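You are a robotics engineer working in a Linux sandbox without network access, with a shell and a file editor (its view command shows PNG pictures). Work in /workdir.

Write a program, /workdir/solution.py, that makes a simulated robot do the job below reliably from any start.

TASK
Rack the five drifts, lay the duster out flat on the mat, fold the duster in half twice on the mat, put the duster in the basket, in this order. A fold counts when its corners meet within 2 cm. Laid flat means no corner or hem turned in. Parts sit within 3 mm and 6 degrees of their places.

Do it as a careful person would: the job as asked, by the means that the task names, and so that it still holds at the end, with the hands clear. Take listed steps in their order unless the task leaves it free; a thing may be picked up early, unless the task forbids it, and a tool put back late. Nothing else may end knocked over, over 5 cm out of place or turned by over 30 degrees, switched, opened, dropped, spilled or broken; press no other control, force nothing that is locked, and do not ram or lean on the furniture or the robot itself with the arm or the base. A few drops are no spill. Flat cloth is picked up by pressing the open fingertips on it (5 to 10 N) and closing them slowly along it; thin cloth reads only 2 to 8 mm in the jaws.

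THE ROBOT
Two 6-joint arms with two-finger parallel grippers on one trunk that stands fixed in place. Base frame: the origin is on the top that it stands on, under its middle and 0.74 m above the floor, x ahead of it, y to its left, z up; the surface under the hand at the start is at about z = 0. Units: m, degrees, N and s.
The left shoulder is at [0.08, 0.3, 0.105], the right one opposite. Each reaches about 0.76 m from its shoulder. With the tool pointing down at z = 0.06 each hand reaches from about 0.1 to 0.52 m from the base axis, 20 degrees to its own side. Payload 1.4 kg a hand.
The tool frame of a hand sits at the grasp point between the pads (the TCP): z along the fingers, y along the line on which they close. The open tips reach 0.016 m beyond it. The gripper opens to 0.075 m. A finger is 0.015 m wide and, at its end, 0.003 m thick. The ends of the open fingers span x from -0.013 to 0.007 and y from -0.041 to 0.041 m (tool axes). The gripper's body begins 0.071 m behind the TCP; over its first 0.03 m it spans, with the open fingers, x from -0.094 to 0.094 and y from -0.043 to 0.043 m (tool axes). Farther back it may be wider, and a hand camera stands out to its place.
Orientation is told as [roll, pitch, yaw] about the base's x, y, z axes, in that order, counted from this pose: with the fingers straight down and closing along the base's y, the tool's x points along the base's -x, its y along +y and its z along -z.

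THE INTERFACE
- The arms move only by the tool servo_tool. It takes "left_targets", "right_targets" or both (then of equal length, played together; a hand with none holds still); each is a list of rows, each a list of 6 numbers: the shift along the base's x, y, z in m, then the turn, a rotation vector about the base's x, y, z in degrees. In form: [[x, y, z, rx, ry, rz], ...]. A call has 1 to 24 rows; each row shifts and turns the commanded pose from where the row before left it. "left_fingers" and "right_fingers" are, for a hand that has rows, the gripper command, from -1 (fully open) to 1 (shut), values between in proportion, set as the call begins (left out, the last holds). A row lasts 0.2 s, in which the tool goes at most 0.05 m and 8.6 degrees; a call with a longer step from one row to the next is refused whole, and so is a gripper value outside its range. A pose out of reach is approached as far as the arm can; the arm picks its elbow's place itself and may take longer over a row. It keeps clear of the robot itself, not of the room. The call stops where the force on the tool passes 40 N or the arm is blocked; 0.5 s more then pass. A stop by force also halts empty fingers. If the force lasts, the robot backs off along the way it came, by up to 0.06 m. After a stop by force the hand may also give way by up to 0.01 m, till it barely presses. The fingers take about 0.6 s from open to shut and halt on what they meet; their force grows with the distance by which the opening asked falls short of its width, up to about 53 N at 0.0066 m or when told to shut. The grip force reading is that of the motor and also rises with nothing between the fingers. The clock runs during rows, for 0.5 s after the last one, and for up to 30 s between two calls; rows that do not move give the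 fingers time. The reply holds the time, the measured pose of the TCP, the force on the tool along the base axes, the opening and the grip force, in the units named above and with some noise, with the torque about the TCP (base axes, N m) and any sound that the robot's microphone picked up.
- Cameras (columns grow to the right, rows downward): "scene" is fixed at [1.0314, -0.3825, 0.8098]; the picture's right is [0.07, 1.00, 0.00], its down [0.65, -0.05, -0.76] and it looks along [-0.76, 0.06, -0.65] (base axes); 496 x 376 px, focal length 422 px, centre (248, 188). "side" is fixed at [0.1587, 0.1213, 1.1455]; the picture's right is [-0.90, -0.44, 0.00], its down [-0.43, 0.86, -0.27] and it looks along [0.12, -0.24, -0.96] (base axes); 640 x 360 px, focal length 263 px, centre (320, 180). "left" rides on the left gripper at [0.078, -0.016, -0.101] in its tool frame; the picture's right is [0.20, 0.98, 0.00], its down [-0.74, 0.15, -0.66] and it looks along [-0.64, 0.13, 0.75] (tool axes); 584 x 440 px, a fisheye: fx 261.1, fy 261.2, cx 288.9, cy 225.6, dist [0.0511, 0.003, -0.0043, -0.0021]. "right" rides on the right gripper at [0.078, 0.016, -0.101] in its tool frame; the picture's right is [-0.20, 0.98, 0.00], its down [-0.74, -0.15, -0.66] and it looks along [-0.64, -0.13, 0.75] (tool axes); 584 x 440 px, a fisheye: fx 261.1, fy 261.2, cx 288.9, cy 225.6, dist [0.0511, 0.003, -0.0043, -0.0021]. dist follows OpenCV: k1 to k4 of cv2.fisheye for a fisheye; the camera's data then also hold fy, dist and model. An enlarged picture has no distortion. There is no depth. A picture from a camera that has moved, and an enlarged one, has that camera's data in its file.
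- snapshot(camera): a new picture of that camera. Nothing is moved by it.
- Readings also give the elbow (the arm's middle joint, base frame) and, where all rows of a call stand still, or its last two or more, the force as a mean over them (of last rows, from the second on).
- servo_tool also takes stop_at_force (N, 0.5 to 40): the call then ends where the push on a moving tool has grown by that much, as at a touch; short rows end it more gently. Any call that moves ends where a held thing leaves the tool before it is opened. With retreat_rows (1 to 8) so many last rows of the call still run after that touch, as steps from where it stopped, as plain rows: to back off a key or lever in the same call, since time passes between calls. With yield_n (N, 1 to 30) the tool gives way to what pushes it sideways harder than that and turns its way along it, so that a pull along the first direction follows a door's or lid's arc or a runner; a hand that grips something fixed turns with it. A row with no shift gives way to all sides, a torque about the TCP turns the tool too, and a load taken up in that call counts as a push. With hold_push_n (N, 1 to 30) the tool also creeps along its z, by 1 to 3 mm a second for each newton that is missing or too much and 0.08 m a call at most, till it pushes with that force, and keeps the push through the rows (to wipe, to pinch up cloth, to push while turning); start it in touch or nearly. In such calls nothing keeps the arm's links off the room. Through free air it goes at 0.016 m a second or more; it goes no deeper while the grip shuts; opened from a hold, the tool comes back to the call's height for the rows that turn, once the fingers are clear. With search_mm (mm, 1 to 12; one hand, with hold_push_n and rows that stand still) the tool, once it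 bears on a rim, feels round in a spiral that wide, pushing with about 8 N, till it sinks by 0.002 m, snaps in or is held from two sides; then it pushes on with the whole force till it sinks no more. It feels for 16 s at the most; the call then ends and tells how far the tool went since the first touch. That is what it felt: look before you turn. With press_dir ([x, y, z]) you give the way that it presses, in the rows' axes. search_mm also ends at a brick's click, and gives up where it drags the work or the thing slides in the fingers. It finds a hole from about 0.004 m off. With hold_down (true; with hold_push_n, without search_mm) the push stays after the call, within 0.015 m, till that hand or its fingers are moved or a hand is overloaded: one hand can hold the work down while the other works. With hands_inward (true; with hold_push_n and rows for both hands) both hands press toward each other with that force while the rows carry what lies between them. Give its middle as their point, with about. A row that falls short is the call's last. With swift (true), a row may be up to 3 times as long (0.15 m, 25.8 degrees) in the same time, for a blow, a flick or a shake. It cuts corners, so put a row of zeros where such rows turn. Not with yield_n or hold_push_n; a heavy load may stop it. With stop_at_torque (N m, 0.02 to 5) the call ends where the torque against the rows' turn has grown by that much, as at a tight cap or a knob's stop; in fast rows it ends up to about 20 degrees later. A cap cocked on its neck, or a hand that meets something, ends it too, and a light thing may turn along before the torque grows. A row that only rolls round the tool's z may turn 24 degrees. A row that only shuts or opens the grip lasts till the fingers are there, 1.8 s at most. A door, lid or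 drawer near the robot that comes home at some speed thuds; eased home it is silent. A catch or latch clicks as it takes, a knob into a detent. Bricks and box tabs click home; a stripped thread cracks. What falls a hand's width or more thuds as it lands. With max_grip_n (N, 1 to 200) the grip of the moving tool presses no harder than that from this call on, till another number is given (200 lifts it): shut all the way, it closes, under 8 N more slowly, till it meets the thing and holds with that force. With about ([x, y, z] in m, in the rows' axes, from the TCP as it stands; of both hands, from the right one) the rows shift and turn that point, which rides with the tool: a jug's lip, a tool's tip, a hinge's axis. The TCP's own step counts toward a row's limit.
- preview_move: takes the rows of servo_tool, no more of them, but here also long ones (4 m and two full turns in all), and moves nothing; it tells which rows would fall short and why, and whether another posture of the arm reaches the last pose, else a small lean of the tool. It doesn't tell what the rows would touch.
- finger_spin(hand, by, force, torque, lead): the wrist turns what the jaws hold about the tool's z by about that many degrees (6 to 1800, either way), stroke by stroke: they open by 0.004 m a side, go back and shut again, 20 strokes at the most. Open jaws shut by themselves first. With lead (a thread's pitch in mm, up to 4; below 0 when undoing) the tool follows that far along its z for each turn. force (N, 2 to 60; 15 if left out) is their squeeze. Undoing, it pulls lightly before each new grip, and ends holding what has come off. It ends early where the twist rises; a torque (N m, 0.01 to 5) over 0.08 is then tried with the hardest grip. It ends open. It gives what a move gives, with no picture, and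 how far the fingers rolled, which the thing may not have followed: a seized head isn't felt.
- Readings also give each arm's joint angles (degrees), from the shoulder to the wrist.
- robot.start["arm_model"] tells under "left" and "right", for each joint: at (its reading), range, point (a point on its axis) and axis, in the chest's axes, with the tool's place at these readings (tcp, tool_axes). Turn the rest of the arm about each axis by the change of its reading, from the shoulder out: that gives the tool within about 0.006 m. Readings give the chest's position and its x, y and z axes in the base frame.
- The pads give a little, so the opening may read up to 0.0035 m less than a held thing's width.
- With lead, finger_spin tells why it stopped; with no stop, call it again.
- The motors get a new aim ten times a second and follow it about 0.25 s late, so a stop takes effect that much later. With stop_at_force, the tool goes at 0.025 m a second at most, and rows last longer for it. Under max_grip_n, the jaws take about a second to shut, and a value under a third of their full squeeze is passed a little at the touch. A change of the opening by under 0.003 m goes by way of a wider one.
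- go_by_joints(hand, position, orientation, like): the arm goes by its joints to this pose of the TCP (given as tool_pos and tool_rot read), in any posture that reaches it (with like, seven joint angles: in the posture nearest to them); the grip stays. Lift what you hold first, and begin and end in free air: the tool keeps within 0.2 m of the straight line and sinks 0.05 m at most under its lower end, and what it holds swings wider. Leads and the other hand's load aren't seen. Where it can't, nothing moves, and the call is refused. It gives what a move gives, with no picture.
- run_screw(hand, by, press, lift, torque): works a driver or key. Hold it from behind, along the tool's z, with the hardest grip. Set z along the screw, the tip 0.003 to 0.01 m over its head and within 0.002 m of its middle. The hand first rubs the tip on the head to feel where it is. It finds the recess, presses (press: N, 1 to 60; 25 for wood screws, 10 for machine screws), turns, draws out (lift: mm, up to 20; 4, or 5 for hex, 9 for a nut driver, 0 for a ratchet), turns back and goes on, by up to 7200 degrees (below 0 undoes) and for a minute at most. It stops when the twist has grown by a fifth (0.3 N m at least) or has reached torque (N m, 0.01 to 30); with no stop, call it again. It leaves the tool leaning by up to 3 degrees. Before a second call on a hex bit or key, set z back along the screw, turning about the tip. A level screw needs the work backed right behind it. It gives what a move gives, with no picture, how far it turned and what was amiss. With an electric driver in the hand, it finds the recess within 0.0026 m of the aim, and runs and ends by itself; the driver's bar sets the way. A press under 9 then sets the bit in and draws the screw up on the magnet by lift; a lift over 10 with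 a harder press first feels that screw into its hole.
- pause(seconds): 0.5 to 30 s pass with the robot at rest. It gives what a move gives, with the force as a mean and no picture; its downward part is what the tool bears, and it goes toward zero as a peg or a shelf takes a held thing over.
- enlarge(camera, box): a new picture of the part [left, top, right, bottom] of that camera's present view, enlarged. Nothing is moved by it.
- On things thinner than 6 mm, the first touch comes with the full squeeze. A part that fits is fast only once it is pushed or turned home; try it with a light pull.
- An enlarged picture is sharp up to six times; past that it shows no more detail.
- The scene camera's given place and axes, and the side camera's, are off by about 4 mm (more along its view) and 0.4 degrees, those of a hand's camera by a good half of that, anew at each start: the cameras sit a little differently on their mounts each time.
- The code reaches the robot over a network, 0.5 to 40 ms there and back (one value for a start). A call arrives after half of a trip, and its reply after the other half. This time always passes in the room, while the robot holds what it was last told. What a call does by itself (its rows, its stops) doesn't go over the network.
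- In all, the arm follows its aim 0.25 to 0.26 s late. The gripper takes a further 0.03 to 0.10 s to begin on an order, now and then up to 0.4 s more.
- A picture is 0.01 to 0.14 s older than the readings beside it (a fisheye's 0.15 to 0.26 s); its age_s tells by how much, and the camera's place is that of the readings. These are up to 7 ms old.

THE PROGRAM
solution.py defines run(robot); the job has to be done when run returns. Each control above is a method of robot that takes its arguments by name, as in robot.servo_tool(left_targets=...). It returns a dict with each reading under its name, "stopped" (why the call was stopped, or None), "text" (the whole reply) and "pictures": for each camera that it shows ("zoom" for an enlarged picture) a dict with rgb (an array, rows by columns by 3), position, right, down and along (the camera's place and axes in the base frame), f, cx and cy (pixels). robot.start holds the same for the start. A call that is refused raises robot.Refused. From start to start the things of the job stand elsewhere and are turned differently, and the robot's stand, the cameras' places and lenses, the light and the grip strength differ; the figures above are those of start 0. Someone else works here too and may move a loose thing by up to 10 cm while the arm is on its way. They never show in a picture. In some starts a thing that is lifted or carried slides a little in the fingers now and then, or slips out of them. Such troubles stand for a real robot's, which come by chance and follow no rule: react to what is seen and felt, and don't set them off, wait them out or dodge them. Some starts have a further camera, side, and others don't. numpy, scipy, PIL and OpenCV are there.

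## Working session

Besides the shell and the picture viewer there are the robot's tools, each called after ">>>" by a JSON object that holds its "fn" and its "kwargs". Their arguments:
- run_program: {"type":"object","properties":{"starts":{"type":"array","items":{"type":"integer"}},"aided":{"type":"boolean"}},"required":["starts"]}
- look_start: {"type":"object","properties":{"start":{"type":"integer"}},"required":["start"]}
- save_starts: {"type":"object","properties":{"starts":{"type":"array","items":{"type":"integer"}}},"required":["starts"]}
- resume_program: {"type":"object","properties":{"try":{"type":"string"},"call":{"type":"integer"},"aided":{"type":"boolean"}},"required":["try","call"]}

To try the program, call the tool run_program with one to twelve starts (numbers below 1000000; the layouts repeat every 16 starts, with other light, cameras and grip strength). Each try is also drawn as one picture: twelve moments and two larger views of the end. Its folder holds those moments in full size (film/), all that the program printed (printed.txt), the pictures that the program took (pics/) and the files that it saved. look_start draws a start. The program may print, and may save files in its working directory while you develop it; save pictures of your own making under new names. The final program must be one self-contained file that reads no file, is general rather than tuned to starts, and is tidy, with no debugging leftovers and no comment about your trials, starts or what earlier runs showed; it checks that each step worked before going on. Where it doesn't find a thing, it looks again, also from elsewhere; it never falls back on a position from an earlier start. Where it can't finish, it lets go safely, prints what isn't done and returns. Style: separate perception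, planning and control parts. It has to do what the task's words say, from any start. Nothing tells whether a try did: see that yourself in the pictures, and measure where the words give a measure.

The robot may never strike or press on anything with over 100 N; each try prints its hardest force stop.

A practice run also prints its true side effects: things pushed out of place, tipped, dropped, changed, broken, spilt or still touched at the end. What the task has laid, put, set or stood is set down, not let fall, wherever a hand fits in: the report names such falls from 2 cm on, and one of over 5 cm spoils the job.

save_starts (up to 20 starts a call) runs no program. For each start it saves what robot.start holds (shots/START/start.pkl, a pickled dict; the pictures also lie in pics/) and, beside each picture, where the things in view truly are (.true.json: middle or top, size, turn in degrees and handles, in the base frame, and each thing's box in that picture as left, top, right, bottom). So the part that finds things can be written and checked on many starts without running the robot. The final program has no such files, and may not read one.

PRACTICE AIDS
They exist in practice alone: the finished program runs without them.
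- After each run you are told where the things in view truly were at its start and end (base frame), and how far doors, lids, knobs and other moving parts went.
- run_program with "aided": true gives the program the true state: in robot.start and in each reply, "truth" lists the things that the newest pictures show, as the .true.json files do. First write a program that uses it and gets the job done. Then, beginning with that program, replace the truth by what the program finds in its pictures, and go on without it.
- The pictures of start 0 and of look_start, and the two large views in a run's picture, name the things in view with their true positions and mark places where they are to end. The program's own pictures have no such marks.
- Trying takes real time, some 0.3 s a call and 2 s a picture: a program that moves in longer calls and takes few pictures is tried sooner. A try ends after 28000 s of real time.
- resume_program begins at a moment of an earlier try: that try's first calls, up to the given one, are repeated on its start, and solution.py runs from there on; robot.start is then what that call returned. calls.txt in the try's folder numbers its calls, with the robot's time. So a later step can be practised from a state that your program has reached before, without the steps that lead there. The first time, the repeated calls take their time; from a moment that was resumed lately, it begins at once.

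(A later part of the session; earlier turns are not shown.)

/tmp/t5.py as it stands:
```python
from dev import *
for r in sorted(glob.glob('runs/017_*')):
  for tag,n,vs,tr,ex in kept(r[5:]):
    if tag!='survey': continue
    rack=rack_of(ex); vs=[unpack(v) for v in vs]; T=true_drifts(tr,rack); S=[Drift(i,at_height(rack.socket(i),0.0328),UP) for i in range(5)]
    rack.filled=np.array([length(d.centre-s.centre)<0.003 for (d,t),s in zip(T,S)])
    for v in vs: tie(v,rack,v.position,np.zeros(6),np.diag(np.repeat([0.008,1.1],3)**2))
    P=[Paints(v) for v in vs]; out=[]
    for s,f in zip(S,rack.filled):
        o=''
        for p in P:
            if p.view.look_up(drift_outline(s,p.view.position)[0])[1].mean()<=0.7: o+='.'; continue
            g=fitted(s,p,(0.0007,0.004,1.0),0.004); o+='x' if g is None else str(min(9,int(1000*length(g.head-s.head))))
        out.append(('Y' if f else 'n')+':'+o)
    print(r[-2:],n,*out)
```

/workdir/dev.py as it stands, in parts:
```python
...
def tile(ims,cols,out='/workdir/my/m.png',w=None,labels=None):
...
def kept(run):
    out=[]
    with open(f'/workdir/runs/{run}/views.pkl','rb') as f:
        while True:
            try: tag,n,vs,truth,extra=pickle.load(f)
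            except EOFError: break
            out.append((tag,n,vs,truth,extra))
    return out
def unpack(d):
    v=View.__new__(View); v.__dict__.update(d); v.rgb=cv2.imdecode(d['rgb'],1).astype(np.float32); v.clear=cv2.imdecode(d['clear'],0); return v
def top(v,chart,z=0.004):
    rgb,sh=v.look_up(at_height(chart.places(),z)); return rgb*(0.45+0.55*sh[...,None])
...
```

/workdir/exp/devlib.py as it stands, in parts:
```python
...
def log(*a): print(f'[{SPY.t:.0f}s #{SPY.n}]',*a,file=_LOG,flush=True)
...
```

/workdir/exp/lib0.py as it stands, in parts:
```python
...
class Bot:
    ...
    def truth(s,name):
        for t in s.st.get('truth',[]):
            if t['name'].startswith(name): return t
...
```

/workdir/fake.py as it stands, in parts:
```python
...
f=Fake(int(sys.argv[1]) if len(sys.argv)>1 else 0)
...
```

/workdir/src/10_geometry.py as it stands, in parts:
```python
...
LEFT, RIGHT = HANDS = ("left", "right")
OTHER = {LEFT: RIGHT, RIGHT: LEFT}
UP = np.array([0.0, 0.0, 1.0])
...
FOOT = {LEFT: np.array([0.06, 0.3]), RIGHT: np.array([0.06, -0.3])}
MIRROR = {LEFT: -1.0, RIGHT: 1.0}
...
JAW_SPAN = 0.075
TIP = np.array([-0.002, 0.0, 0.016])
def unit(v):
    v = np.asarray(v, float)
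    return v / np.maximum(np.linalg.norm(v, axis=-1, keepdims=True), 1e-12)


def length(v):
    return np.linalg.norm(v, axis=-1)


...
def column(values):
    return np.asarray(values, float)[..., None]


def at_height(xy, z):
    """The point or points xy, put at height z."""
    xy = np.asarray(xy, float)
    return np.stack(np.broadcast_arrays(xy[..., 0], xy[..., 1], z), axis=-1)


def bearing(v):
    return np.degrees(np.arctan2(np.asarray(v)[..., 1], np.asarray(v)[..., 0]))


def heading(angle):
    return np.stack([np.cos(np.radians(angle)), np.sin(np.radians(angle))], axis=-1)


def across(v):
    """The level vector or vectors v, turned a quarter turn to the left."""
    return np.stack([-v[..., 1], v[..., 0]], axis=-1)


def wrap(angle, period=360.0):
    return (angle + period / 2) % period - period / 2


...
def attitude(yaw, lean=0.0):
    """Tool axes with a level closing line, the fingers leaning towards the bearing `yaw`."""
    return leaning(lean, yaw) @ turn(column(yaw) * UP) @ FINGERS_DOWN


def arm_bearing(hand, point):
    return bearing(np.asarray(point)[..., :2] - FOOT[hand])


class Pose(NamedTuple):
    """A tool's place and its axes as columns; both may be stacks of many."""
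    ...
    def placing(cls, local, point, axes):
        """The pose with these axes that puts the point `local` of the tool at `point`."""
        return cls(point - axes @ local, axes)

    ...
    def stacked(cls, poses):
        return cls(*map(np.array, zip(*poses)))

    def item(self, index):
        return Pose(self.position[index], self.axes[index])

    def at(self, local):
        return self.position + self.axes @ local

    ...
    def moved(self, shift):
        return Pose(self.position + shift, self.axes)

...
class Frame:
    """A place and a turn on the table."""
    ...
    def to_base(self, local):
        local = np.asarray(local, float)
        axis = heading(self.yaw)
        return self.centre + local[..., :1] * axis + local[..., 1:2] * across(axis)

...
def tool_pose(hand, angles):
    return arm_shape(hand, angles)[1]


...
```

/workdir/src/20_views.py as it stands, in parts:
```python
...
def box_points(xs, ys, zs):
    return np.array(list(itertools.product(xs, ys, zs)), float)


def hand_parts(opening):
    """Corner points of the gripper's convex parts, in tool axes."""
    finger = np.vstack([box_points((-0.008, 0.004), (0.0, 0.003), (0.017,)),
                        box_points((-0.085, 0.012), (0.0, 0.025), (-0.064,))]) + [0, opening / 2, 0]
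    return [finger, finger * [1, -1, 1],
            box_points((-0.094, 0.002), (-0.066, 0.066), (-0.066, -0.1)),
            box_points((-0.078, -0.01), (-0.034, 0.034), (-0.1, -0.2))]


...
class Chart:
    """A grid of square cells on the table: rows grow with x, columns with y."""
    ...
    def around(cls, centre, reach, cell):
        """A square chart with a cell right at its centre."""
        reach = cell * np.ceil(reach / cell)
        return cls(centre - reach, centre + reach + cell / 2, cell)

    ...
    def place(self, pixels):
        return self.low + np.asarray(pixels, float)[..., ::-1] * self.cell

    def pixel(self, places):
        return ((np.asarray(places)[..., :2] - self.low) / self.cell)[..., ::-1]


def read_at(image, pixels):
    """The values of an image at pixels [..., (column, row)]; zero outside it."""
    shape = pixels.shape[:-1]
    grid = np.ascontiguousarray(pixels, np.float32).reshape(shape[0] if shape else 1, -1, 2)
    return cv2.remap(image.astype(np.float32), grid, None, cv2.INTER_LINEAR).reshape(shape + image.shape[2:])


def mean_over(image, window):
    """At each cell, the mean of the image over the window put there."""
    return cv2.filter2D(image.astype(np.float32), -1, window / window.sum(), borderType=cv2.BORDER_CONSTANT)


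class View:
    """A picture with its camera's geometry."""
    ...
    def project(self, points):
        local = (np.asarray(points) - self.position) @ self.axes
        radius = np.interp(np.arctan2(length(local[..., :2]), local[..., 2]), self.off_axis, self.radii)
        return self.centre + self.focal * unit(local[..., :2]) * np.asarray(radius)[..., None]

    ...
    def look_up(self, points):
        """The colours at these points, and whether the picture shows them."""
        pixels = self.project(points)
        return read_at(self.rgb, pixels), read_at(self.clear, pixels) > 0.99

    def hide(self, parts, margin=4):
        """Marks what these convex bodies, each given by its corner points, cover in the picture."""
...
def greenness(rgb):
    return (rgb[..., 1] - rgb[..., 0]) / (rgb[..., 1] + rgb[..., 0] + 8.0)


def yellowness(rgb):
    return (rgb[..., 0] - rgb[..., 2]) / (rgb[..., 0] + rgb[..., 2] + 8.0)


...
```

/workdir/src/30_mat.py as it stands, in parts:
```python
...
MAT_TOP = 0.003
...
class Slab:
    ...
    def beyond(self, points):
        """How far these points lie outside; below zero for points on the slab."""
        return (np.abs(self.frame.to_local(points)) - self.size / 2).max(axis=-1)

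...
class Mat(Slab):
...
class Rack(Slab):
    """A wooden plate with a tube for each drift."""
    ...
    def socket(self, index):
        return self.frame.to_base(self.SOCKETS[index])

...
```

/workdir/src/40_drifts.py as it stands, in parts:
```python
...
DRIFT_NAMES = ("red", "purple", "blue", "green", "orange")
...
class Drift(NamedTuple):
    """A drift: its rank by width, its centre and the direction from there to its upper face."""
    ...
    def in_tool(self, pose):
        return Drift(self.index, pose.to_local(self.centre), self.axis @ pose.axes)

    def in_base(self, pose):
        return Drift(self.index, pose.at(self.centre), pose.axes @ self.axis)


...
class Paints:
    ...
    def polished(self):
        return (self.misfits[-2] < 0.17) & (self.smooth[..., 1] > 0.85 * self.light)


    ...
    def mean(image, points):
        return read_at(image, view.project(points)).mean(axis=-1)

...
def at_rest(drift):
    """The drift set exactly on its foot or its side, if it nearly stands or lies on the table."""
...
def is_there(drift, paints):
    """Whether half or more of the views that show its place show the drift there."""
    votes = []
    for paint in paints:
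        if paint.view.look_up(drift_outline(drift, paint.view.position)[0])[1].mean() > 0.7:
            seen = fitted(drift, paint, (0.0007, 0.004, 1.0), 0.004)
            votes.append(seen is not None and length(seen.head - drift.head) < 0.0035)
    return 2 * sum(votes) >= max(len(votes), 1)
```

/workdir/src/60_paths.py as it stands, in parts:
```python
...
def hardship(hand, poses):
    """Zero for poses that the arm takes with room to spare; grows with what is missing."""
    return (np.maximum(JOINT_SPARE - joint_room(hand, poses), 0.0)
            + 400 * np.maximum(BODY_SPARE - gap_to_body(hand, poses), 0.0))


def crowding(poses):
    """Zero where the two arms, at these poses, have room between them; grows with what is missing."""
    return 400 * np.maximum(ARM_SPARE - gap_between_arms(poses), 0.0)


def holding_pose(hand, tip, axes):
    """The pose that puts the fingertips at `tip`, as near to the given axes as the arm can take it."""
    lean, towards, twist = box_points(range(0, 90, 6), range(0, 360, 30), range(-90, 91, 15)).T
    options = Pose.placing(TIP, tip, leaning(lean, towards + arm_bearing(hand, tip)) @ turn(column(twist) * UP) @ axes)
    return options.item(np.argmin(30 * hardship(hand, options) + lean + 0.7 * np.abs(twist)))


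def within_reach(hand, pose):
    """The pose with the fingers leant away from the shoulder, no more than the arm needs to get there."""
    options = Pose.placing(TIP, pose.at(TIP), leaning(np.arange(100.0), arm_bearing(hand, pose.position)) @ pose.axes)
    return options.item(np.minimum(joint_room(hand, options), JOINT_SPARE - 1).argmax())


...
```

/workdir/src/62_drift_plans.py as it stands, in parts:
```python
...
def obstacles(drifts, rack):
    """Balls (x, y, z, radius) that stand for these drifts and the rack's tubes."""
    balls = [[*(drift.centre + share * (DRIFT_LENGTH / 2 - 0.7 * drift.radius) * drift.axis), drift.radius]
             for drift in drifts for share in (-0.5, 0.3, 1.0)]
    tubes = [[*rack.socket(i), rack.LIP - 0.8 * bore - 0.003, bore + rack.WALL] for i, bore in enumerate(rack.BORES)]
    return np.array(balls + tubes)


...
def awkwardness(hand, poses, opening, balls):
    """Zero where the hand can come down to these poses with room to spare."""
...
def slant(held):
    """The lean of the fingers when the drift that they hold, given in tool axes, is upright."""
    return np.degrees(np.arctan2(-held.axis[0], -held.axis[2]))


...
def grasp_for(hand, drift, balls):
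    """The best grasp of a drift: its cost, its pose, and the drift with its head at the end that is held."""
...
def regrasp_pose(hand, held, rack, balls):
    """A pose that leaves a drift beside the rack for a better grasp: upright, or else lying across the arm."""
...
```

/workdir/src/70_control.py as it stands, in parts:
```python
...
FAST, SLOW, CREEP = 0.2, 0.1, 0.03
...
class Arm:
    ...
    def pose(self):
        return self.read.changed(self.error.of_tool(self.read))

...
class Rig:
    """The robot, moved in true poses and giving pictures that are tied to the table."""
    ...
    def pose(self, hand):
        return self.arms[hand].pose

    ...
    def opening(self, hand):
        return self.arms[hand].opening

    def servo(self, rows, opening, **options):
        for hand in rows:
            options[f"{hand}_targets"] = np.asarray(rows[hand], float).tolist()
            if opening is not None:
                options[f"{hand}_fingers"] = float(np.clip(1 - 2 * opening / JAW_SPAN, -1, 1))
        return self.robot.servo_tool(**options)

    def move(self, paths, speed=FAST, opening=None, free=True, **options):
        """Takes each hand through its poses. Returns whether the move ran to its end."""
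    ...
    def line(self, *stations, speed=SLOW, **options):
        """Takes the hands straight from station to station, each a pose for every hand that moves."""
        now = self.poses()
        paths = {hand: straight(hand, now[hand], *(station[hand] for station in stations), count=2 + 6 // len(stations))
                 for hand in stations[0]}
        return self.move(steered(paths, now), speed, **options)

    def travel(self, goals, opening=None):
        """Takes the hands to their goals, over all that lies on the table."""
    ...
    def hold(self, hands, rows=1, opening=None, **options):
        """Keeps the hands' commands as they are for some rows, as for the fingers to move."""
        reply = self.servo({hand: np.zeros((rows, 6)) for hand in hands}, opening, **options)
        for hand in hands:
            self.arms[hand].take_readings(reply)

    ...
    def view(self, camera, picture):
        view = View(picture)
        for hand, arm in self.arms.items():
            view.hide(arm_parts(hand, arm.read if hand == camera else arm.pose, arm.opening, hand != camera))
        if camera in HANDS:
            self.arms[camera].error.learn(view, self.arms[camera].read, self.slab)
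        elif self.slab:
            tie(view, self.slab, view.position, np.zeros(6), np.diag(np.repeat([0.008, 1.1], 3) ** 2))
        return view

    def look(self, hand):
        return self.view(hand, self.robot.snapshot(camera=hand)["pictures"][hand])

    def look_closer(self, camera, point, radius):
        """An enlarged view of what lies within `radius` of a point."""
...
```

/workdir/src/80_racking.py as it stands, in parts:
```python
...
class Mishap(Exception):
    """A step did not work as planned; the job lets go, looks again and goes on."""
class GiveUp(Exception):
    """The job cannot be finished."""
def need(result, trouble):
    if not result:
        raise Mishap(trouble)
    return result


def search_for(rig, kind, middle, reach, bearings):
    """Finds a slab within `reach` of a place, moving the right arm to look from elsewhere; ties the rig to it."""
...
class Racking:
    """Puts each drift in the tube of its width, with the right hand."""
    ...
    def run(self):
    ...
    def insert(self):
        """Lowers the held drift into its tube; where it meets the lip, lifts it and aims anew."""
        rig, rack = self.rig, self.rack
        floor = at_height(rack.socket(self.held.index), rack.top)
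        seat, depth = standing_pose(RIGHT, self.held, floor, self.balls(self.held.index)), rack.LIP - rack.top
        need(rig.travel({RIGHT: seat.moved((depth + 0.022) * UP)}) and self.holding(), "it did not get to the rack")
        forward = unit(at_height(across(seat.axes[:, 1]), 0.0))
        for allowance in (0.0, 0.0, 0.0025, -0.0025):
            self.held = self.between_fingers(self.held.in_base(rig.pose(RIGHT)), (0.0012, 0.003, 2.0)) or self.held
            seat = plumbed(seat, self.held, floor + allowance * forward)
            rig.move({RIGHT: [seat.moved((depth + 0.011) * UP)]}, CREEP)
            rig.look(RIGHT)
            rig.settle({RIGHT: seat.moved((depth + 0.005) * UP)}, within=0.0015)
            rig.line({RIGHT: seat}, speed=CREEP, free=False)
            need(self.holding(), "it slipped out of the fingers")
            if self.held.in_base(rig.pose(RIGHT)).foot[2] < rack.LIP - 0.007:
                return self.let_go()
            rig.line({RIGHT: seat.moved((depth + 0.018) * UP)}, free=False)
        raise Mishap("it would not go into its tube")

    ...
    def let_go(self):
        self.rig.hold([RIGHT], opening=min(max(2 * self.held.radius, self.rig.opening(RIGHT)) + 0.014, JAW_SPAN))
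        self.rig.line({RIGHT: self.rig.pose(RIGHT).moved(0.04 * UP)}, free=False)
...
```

```bash
cd /workdir; python3 - <<'E'
s=open('src/40_drifts.py').read()
s=s.replace('''            votes.append(seen is not None and length(seen.head - drift.head) < 0.0035)''','''            face = drift.head + at_height(0.6 * drift.radius * heading(np.arange(0, 360, 30)), 0.0)
            votes.append(seen is not None and length(seen.head - drift.head) < 0.0035
                         and read_at(paint.polished(), paint.view.project(face)).mean() > 0.6)''')
s=s.replace("(self.misfits[-2] < 0.17) & (self.smooth[..., 1] > 0.85 * self.light)","(self.misfits[-2] < 0.19) & (self.smooth[..., 1] > 0.8 * self.light)")
open('src/40_drifts.py','w').write(s)
s=open('src/80_racking.py').read()
s=s.replace('''                return self.let_go()''','''                rack.filled[self.held.index] = True
                self.let_go()
                return''')
open('src/80_racking.py','w').write(s)
s=open('/tmp/t5.py').read()
s=s.replace("o+='x' if g is None else str(min(9,int(1000*length(g.head-s.head))))","o+='+' if is_there(s,[p]) else 'x'")
open('/tmp/t5.py','w').write(s)
E
python3 - < /tmp/t5.py | grep -o "Y:[^ ]*x[^ ]*\|n:[^ ]*+[^ ]*"
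cat > exp/r0.py <<'E'
def true_drift(i,rack):
    t=SPY.truth.get(DRIFT_NAMES[i]+' bearing drift')
    if t and 'mat' in SPY.truth: return at_height(rack.frame.to_base(np.array(t['centre'][:2])-SPY.truth['mat']['top'][:2]+[0.005,0.335]),t['centre'][2]),t['tilt']
    return np.full(3,np.nan),None
mm=lambda v:(1000*np.asarray(v)).round(1).tolist()
def after(cls,name):
    old=getattr(cls,name)
    def deco(f):
        def g(s,*a,**k):
            r=old(s,*a,**k); f(s,r,*a,**k); return r
        setattr(cls,name,g)
    return deco
_print=print
def print(*a,**k):
    if 'file' in k or str(a[0]).startswith(('real','CRASH','Not','Done')): _print(*a,**k)
    if 'file' not in k: log('SAY',*a)
@after(Racking,'survey')
def _(s,r): log('SURVEY',s.rack.filled*1,[(i,round(1000*float(np.nan_to_num(length(d.centre-true_drift(i,s.rack)[0])))),round(float(np.degrees(np.arccos(d.axis[2]))))) for i,d in s.drifts.items() if not s.rack.filled[i]])
@after(Racking,'between_fingers')
def _(s,r,d,doubt):
    P=s.rig.pose(RIGHT); t,tl=true_drift(d.index,s.rack); b=(r or d.in_tool(P)).in_base(P)
    log('  FING',d.index,'NONE' if r is None else '','chg',mm(b.foot-d.foot),'err',mm(b.centre-t),'tilt',tl,round(float(np.degrees(np.arccos(min(1,b.axis[2])))),1),'slant',round(slant(b.in_tool(P))),'head',mm(b.in_tool(P).head))
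@after(Rig,'line')
def _(s,r,*a,**k):
    R=globals().get('RK')
    if R and R.held and k.get('speed')==CREEP: log('  DOWN',mm(R.held.in_base(s.pose(RIGHT)).foot-at_height(R.rack.socket(R.held.index),0)),SPY.last['right_wrist_force'])
@after(Racking,'__init__')
def _(s,r,*a): globals()['RK']=s
E
cat > exp/r1.py <<'E'
def main(robot):
    rig=Rig(robot); rack=search_for(rig,Rack,np.array([0.24,-0.6]),0.24,(-88,-40,-65)); Racking(rig,rack).run(); print('Done')
E
cat >> src/62_drift_plans.py <<'E'


def clamped(loose):
    """A drift, given in tool axes, as it sits once the jaws have shut on it."""
    return Drift(loose.index, loose.centre * [1, 0, 1], unit(loose.axis * [1, 0, 1]))
E
./mk r0 r1 && time python3 fake.py 0 "
Racking.holding=lambda s:s.held is not None
_f=fitted
fitted=lambda d,*a:_f(d,*a) or d" && head -12 /tmp/fk/log.txt; python3 - <<E
from dev import *
rack=Rack(Frame(np.array([.215,-.635]),0.)); balls=obstacles([Drift(i,at_height(rack.socket(i),.033),UP) for i in range(1,5)],rack)
for c in ([.375,-.784],[.2,-.77],[.34,-.55]):
  for a in (0,45,90,135):
    d=Drift(0,at_height(c,.008),at_height(heading(a),0)); t=time.time(); cost,g,d=grasp_for(RIGHT,d,balls); held=d.in_tool(g); p=regrasp_pose(RIGHT,held,rack,balls); e=held.in_base(p)
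    s=f'{c} {a} cost {cost:.0f} slant {slant(held):.0f} -> {e.centre.round(3)} {e.axis.round(2)} aw {awkwardness(RIGHT,Pose.stacked([p]),.03,balls)[0]:.0f}'
    if abs(e.axis[2])<.5:
        cost,g,d=grasp_for(RIGHT,at_rest(e),balls); held=d.in_tool(g); p=regrasp_pose(RIGHT,held,rack,balls); e=held.in_base(p); s+=f' then cost {cost:.0f} slant {slant(held):.0f} {e.axis.round(2)} aw {awkwardness(RIGHT,Pose.stacked([p]),.03,balls)[0]:.0f}'
    print(s,round(time.time()-t,1))
E
```

```text
Y:++.x
n:+..x
CRASH GiveUp('not all the drifts would go in') [('run', 1386), ('main', 1419), ('run', 1262)]
real 52 cpu 53
[8s #14] SURVEY [0 0 0 0 0] [(0, 2, 0), (1, 5, 0), (2, 2, 0), (3, 6, 0), (4, 4, 0)]
[14s #21]   FING 0  chg [1.2, 0.8, 0.4] err [4.7, 0.9, -0.8] tilt 0 0.6 slant 2 head [-5.1, -4.0, -16.7]
[17s #24]   FING 0  chg [0.0, 0.0, -0.0] err [-152.3, -98.2, 34.3] tilt 0 1.5 slant 1 head [-12.1, -6.9, -25.6]
[23s #30]   DOWN [-0.1, -1.9, 11.4] [-0.4, -0.2, 0.0]
[30s #40] SURVEY [0 0 0 0 0] [(0, 5, 0), (1, 5, 0), (2, 2, 0), (3, 5, 0), (4, 4, 0)]
[35s #47]   FING 0  chg [0.4, -0.1, 0.0] err [5.9, 1.2, -1.3] tilt 0 0.4 slant 2 head [-5.1, -3.8, -16.2]
[38s #50]   FING 0  chg [0.0, 0.0, -0.0] err [-153.2, -98.5, 33.7] tilt 0 1.5 slant 1 head [-8.8, -7.0, -25.3]
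[45s #56]   DOWN [0.6, -1.3, 11.3] [-0.4, -0.2, 0.0]
[51s #66] SURVEY [0 0 0 0 0] [(0, 4, 0), (1, 8, 0), (2, 3, 0), (3, 5, 0), (4, 3, 0)]
[57s #73]   FING 0  chg [0.7, 0.7, 0.2] err [5.5, 1.1, -1.1] tilt 0 0.5 slant 2 head [-4.7, -2.7, -16.1]
[59s #76]   FING 0  chg [0.0, 0.0, 0.0] err [-151.7, -97.8, 33.9] tilt 0 1.5 slant 1 head [-8.2, -5.7, -25.4]
[66s #82]   DOWN [-0.2, -1.9, 11.4] [-0.4, -0.2, 0.0]
[0.375, -0.784] 0 cost 162 slant -55 -> [ 0.333 -0.577  0.025] [-0.07 -0.08  0.99] aw 0 0.1
[0.375, -0.784] 45 cost 215 slant -55 -> [ 0.333 -0.577  0.025] [-0.07 -0.08  0.99] aw 0 0.1
[0.375, -0.784] 90 cost 126 slant -55 -> [ 0.333 -0.577  0.025] [-0.07 -0.08  0.99] aw 0 0.1
[0.375, -0.784] 135 cost 122 slant -55 -> [ 0.333 -0.577  0.025] [-0.07 -0.08  0.99] aw 0 0.1
[0.2, -0.77] 0 cost 135 slant -55 -> [ 0.333 -0.577  0.025] [-0.07 -0.08  0.99] aw 0 0.1
[0.2, -0.77] 45 cost 132 slant -55 -> [ 0.333 -0.577  0.025] [-0.07 -0.08  0.99] aw 0 0.1
[0.2, -0.77] 90 cost 255 slant -72 -> [ 0.335 -0.575  0.008] [ 0.82  0.57 -0.  ] aw 0 then cost 185 slant 55 [ 0.07 -0.07  0.99] aw 0 0.1
[0.2, -0.77] 135 cost 126 slant -55 -> [ 0.333 -0.577  0.025] [-0.07 -0.08  0.99] aw 0 0.1
[0.34, -0.55] 0 cost 128 slant -55 -> [ 0.333 -0.577  0.025] [-0.07 -0.08  0.99] aw 0 0.1
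[0.34, -0.55] 45 cost 138 slant 55 -> [ 0.337 -0.577  0.025] [ 0.07 -0.07  0.99] aw 0 0.1
[0.34, -0.55] 90 cost 130 slant -55 -> [ 0.333 -0.577  0.025] [-0.07 -0.08  0.99] aw 0 0.1
[0.34, -0.55] 135 cost 120 slant -55 -> [ 0.333 -0.577  0.025] [-0.07 -0.08  0.99] aw 0 0.1
real	0m52.342s
user	0m51.977s
sys	0m0.724s
```

```bash
cd /workdir
cat > src/45_duster.py <<'E'


# ======================================================================================
# Perception: the duster
# ======================================================================================

DUSTER_SIDE = 0.305
CLOTH_LEVEL = MAT_TOP + 0.002
TIP_RADIUS = 0.035


def is_duster(rgb):
    return (yellowness(rgb) > 0.27) & (greenness(rgb) < 0.02)


def duster_mask(views, places, z, witnesses=1):
    """Where at level z enough views show the duster, and none shows the mat or the table."""
    seen = bare = 0
    for view in views:
        rgb, shown = view.look_up(at_height(places, z))
        seen, bare = seen + (shown & is_duster(rgb)), bare + (shown & ~is_duster(rgb) & (rgb[..., 0] < 150))
    return (seen >= witnesses) & (bare == 0)


class Tip(NamedTuple):
    """A point where the outline sticks out. Cloth covers a quarter of a disc round a right-angled one."""
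    point: np.ndarray
    inward: np.ndarray
    cover: float
    rim_index: int


class Outline:
    """The duster as seen from above."""

    def __init__(self, chart, mask):
        self.chart, self.mask = chart, mask
        self.cells = chart.places()[mask]
        self.middle = self.cells.mean(axis=0)
        self.area = len(self.cells) * (chart.cell / DUSTER_SIDE) ** 2
        pixels = max(cv2.findContours(mask.astype(np.uint8), cv2.RETR_EXTERNAL, cv2.CHAIN_APPROX_NONE)[0], key=len)[:, 0]
        self.rim = chart.place(pixels)
        disc = length(Chart.around(np.zeros(2), TIP_RADIUS, chart.cell).places()) < TIP_RADIUS
        cover = read_at(mean_over(mask, disc), pixels) + np.linspace(0, 1e-5, len(pixels))
        sharpest = (cover == ndimage.minimum_filter1d(cover, int(0.07 / chart.cell), mode="wrap")) & (cover < 0.46)
        self.tips = [Tip(self.rim[i], self.inward_at(self.rim[i]), cover[i], i) for i in np.flatnonzero(sharpest)]

    def inward_at(self, point):
        return unit(self.cells[length(self.cells - point) < 1.3 * TIP_RADIUS].mean(axis=0) - point)

    def rim_between(self, first, second):
        """The shorter stretch of the rim from one tip to another."""
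        steps = int(wrap(second.rim_index - first.rim_index, len(self.rim)))
        return self.rim.take(first.rim_index + np.sign(steps) * np.arange(abs(steps) + 1), axis=0, mode="wrap")

    def bend_between(self, first, second):
        """How far the rim strays from the straight line between two tips."""
        return np.abs((self.rim_between(first, second) - first.point) @ across(unit(second.point - first.point))).max()

    def still_lies_at(self, point, view):
        """Whether a later view shows the duster round this point as it lay."""
        near = length(self.chart.places() - point) < 0.06
        rgb, shown = view.look_up(at_height(self.chart.places()[near], CLOTH_LEVEL))
        then, now = self.mask[near][shown], is_duster(rgb)[shown]
        return np.sum(then & ~now) <= 0.35 * then.sum() and np.sum(now & ~then) <= 0.6 * np.sum(~then)


def find_duster(views, mat, rack):
    """The duster's outline in these views, or None."""
    chart = Chart(mat.frame.centre - [0.27, 0.36], mat.frame.centre + [0.3, 0.36], 0.0015)
    places = chart.places()
    mask = duster_mask(views, places, CLOTH_LEVEL)
    for z in (0.012, 0.02):
        mask |= duster_mask(views, places, z, witnesses=3)
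    mask &= rack.beyond(places) > 0.012
    mask = ndimage.binary_opening(ndimage.binary_fill_holes(ndimage.binary_closing(mask, iterations=2)))
    labels, count = ndimage.label(mask)
    sizes = np.bincount(labels[mask], minlength=1)
    return Outline(chart, labels == sizes.argmax()) if sizes.max() * chart.cell ** 2 > 0.004 else None
E
cat > src/64_cloth_plans.py <<'E'


# ======================================================================================
# Planning: how to hold and lay the duster
# ======================================================================================

LOOKOUT = {RIGHT: [-47, -40, 112, 79, 74, 105], LEFT: [43, 0, 70, 65, 57, 58]}
NEAREST_CLOTH = FOOT[RIGHT][0] + 0.06
RELEASE_HEIGHT = 0.012


def lookout(hand, mat):
    """A pose from which the hand's camera overlooks the mat."""
    aside = mat.frame.centre[1] - FOOT[RIGHT][1] + 0.02 if hand == LEFT else 0.0
    return tool_pose(hand, LOOKOUT[hand]).moved(np.array([0.0, aside, 0.0]))


def work_line(mat):
    """The y of the line on the mat about which both hands can lay the duster."""
    return max(mat.frame.centre[1] - 0.06, FOOT[RIGHT][1] + 0.02)


class Grip(NamedTuple):
    """How a hand pinches the cloth at a tip of its outline."""
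    tip: Tip
    pose: Pose
    opening: float
    cost: float

    @property
    def yaw(self):
        return bearing(self.pose.axes[:, 1]) - 90

    @property
    def spot(self):
        return self.pose.at(TIP)[:2]


def grip_at(hand, tip, other, aim=None):
    """The best pinch at a tip: where the arm can, the jaws close across it.

    `other` is the other hand's pose; `aim` is the yaw that suits the move to come.
    """
    roll, lean, _ = box_points(range(-115, 116, 10), range(-20, 41, 5), (0,)).T
    yaw = arm_bearing(hand, tip.point) + roll
    askew = np.abs(wrap(yaw - bearing(tip.inward), 180)) / 90
    spots = tip.point + column(0.022 + 0.009 * askew) * tip.inward
    options = Pose.placing(TIP, at_height(spots, CLOTH_LEVEL + 0.0001 * np.abs(lean)), attitude(yaw, lean))
    cost = (30 * (hardship(hand, options) + hardship(hand, options.moved(0.03 * UP)) + crowding({hand: options, OTHER[hand]: other}))
            + 70 * askew + 0.7 * np.abs(lean) + 0.1 * np.abs(roll) + (0 if aim is None else 0.3 * np.abs(wrap(yaw - aim))))
    best = cost.argmin()
    return Grip(tip, options.item(best), 0.055 + 0.017 * askew[best], cost[best])


def grips_at(tips, mat, aims):
    """The best pinches of both hands at once, each at its tip."""
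    pairs = []
    for first, second in (HANDS, HANDS[::-1]):
        grip = grip_at(first, tips[first], lookout(second, mat).moved(UP), aims[first])
        pairs.append({first: grip, second: grip_at(second, tips[second], grip.pose, aims[second])})
    return min(pairs, key=cost_of)


def cost_of(grips):
    return sum(grip.cost for grip in grips.values())


def holding_at(hand, xy, z, yaw):
    return holding_pose(hand, at_height(xy, z), attitude(yaw))


class Move(NamedTuple):
    """A way to move the duster: pinches, then stretches of stations, each a pose for every hand that holds."""
    kind: str
    grips: dict
    stretches: list


def drawing_out(tip, mat):
    """The move that hangs the duster from one tip and trails it across the mat, which draws out the opposite corner."""
    start, end = mat.frame.centre + [0.18, -0.33], mat.frame.centre + [0.01, 0.17]
    yaw = max(bearing(start - end), arm_bearing(RIGHT, end) - 100)
    grip = grip_at(RIGHT, tip, lookout(LEFT, mat), bearing(tip.inward))
    above = (grip.spot + mat.frame.centre + [0.18, -0.1]) / 2
    up = [(above, 0.25, yaw + wrap(grip.yaw - yaw) / 2), (start + [0.0, 0.1], 0.42, yaw), (start, 0.45, yaw)]
    down = [(start + share * (end - start), z, yaw) for share, z in ((0.08, 0.37), (0.45, 0.16), (0.85, 0.04), (1.0, RELEASE_HEIGHT))]
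    return Move("tip", {RIGHT: grip}, [[{RIGHT: holding_at(RIGHT, *station)} for station in way] for way in (up, down)])


def laying(kind, grips, mat, span, drop, start, end):
    """The move that hangs the duster between both hands at x = `start` and trails it onto the mat towards x = `end`."""
    apart = grips[LEFT].spot - grips[RIGHT].spot
    swivel, way, middle = wrap(90 - bearing(apart)), np.sign(end - start), (grips[LEFT].spot + grips[RIGHT].spot) / 2

    def station(centre, z, share=1.0):
        half = heading(90 - (1 - share) * swivel) * min(span, length(apart) + share * (span - length(apart))) / 2
        return {hand: holding_at(hand, centre - MIRROR[hand] * half, z, grip.yaw + share * swivel) for hand, grip in grips.items()}

    y = work_line(mat)
    up = [station(middle + share * ([start, y] - middle), rise * (drop + 0.03), share)
          for share, rise in ((0.2, 0.45), (0.6, 0.85), (1.0, 1.0))]
    down = [station(np.array([x, y]), z) for x, z in ((start + 0.02 * way, drop - 0.04), (end - 0.05 * way, 0.05), (end, RELEASE_HEIGHT))]
    return Move(kind, grips, [up, down])


def grips_for_laying(left, right, mat):
    swivel = wrap(90 - bearing(left.point - right.point))
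    return grips_at({LEFT: left, RIGHT: right}, mat, {LEFT: -60 - swivel, RIGHT: -30 - swivel})


def laying_by_diagonal(outline, mat):
    """The move that lays the duster as a triangle, held by two opposite corners, or None."""
    options = [grips_for_laying(left, right, mat) for left, right in itertools.permutations(outline.tips, 2)
               if length(left.point - right.point) > 0.365 and max(left.cover, right.cover) < 0.36]
    grips = min(options, key=cost_of, default=None)
    if grips is None or cost_of(grips) > 300:
        return None
    return laying("diagonal", grips, mat, min(length(grips[LEFT].spot - grips[RIGHT].spot) + 0.015, 0.385), 0.22, 0.44, 0.17)


def laying_by_edge(outline, mat):
    """The move that lays the duster open, held by two corners with a straight edge between them, or None."""
    options = []
    for left, right in itertools.permutations(outline.tips, 2):
        bend = outline.bend_between(left, right)
        if 0.255 < length(left.point - right.point) < 0.33 and max(left.cover, right.cover) < 0.34 and bend < 0.025:
            grips = grips_for_laying(left, right, mat)
            options.append((cost_of(grips) + 4000 * bend + 2000 * abs(length(left.point - right.point) - DUSTER_SIDE), grips))
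    _, grips = min(options, key=lambda option: option[0], default=(0, None))
    if grips is None or cost_of(grips) > 300:
        return None
    outward = (outline.middle - grips[RIGHT].spot) @ across(grips[LEFT].spot - grips[RIGHT].spot) > 0
    start, end = (0.15, 0.44) if outward else (0.47, NEAREST_CLOTH + 0.02)
    return laying("edge", grips, mat, min(length(grips[LEFT].spot - grips[RIGHT].spot), 0.26), 0.29, start, end)


def tip_to_draw(outline, last_held, random):
    """The tip that is most likely a corner; the one held last is passed over."""
    def doubt(tip):
        return (tip.cover - 0.5 * length(tip.point - outline.middle) + 0.02 * random.normal()
                + 0.3 * (length(tip.point - last_held) < 0.08) + 5 * max(0.16 - length(tip.point - FOOT[RIGHT]), 0.0))

    return min(outline.tips, key=doubt)
E
cat > src/82_duster.py <<'E'


# ======================================================================================
# The job: the duster
# ======================================================================================

PINCH_PUSH = {"hold_push_n": 8, "press_dir": [0, 0, -1]}


class Dusting:
    """Lays the duster flat on the mat, folds it twice and puts it in the basket."""

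    def __init__(self, rig, mat, rack):
        self.rig, self.mat, self.rack = rig, mat, rack
        self.random = np.random.default_rng(0)
        self.views = []

    def survey(self):
        """The duster's outline, with both hands out of the way."""
        rig = self.rig
        for reach in (0.25, 0.38):
            rig.travel({hand: lookout(hand, self.mat) for hand in HANDS}, opening=JAW_SPAN)
            middle = at_height(self.mat.frame.centre + [0.04, 0.0], 0.0)
            self.views = [rig.look_closer(camera, middle, reach) for camera in rig.fixed] + [rig.look(hand) for hand in HANDS]
            outline = find_duster(self.views, self.mat, self.rack)
            if outline and outline.tips:
                return outline
        raise GiveUp("the duster was not found")

    def holds(self, hand):
        return 0.0004 < self.rig.opening(hand) < 0.02

    def pinch(self, grips, outline):
        """Presses the open fingertips on the cloth and shuts them along it; a hand that misses tries once more."""
        rig = self.rig
        hover = {hand: within_reach(hand, grip.pose.moved(0.045 * UP)) for hand, grip in grips.items()}
        need(rig.travel(hover), "the way was blocked")
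        for hand, grip in grips.items():
            need(outline.still_lies_at(grip.tip.point, rig.look(hand)), "it is not where it was")
        for deeper in (0.0, 0.007):
            poses = {hand: grip.pose.moved(at_height(deeper * grip.tip.inward, 0.0)) for hand, grip in grips.items()}
            rig.line(shifted(poses, 0.015 * UP), opening={hand: grips[hand].opening + deeper for hand in poses}, free=False)
            rig.line(shifted(poses, -0.004 * UP), speed=CREEP, free=False)
            rig.hold(poses, rows=5, **PINCH_PUSH)
            rig.hold(poses, rows=6, opening=0.0, **PINCH_PUSH)
            rig.line(shifted({hand: rig.pose(hand) for hand in poses}, 0.03 * UP), free=False)
            grips = {hand: grip for hand, grip in grips.items() if not self.holds(hand)}
            if not grips:
                return
        raise Mishap("the fingers missed it")

    def release(self, openings):
        """Sets the fingertips down, opens them along the cloth and lifts them."""
        rig = self.rig
        poses = {hand: rig.pose(hand).moved((CLOTH_LEVEL - rig.pose(hand).at(TIP)[2]) * UP) for hand in openings}
        if max(rig.pose(hand).at(TIP)[2] for hand in poses) > 0.025:
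            rig.line(shifted(poses, 0.012 * UP), free=False)
        rig.line(poses, speed=CREEP, free=False)
        rig.hold(poses, rows=2, opening={hand: min(opening, 0.012 / (abs(poses[hand].axes[2, 1]) + 1e-3)) for hand, opening in openings.items()})
        rig.line(shifted(poses, 0.06 * UP), speed=2 * CREEP, free=False)

    def carry_out(self, move, outline):
        """Makes a move and lets go. Returns whether the hands held on to the end."""
        try:
            self.pinch(move.grips, outline)
            for stations in move.stretches:
                need(self.rig.line(*stations, speed=0.14, free=False), "the move was cut short")
                need(all(map(self.holds, move.grips)), "it slipped out of the fingers")
            return True
        except Mishap as mishap:
            print(f"The duster: {mishap}.")
            return False
        finally:
            holding = {hand: grip.opening for hand, grip in move.grips.items() if self.holds(hand)}
            if holding:
                self.release(holding)
E
python3 - <<'E'
s=open('src/70_control.py').read()
s=s.replace('''    def servo(self, rows, opening, **options):
''','''    def servo(self, rows, opening, **options):
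        """Sends each hand's rows; `opening` is None, one width for all of these hands or a width for each."""
''').replace('''                options[f"{hand}_fingers"] = float(np.clip(1 - 2 * opening / JAW_SPAN, -1, 1))''','''                width = opening[hand] if isinstance(opening, dict) else opening
                options[f"{hand}_fingers"] = float(np.clip(1 - 2 * width / JAW_SPAN, -1, 1))''')
s=s.replace('''        view = View(picture)
        for hand''','''        view = View(picture)
        view.hide(TRUNK_PARTS)
        for hand''')
open('src/70_control.py','w').write(s)
s=open('src/20_views.py').read()
s=s.replace('''def hand_parts(opening):''','''TRUNK_PARTS = [box_points((-0.05, 0.05), (-0.05, 0.05), (0.0, 0.06)), box_points((-0.02, 0.02), (-0.02, 0.02), (0.0, 1.0))]


def hand_parts(opening):''')
open('src/20_views.py','w').write(s)
s=open('src/60_paths.py').read()
s=s.replace('''def holding_pose(''','''def shifted(poses, shift):
    return {hand: pose.moved(shift) for hand, pose in poses.items()}


def holding_pose(''')
open('src/60_paths.py','w').write(s)
E
cat > /tmp/t6.py <<E
from dev import *
ims=[];lab=[]
for r in ['013_start%d'%i for i in (16,17,18,20,23)]:
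  for tag,n,vs,tr,ex in [k for k in kept(r) if k[0]=='state' and len(k[2])==3][:4]:
    mat=Mat(Frame(**ex['mat'])); rack=Rack(Frame(mat.frame.centre+[-.005,-.335],0.)); vs=[unpack(v) for v in vs]; t=time.time(); o=find_duster(vs,mat,rack); t1=time.time()
    im=np.ascontiguousarray(top(vs[0],o.chart)); cv2.polylines(im,[o.chart.pixel(o.rim).round().astype(np.int32)],True,(255,255,255),1)
    for p in o.tips: q=tuple(o.chart.pixel(p.point).astype(int).tolist()); cv2.circle(im,q,3,(255,0,0),-1); cv2.putText(im,'%d'%(100*p.cover),q,0,0.5,(0,255,255),1)
    d,e=laying_by_diagonal(o,mat),laying_by_edge(o,mat); k=drawing_out(tip_to_draw(o,np.zeros(2),np.random.default_rng(0)),mat)
    ims.append(im[80:,50:-50]); lab.append(f'{o.area:.2f}/{tr["duster"]["lies_open"]} D{d and round(cost_of(d.grips))} E{e and round(cost_of(e.grips))} K{cost_of(k.grips):.0f} {t1-t:.1f} {time.time()-t1:.1f}')
tile(ims,5,w=300,labels=lab)
E
python3 - < /tmp/t6.py
```

```text
(no output)
```

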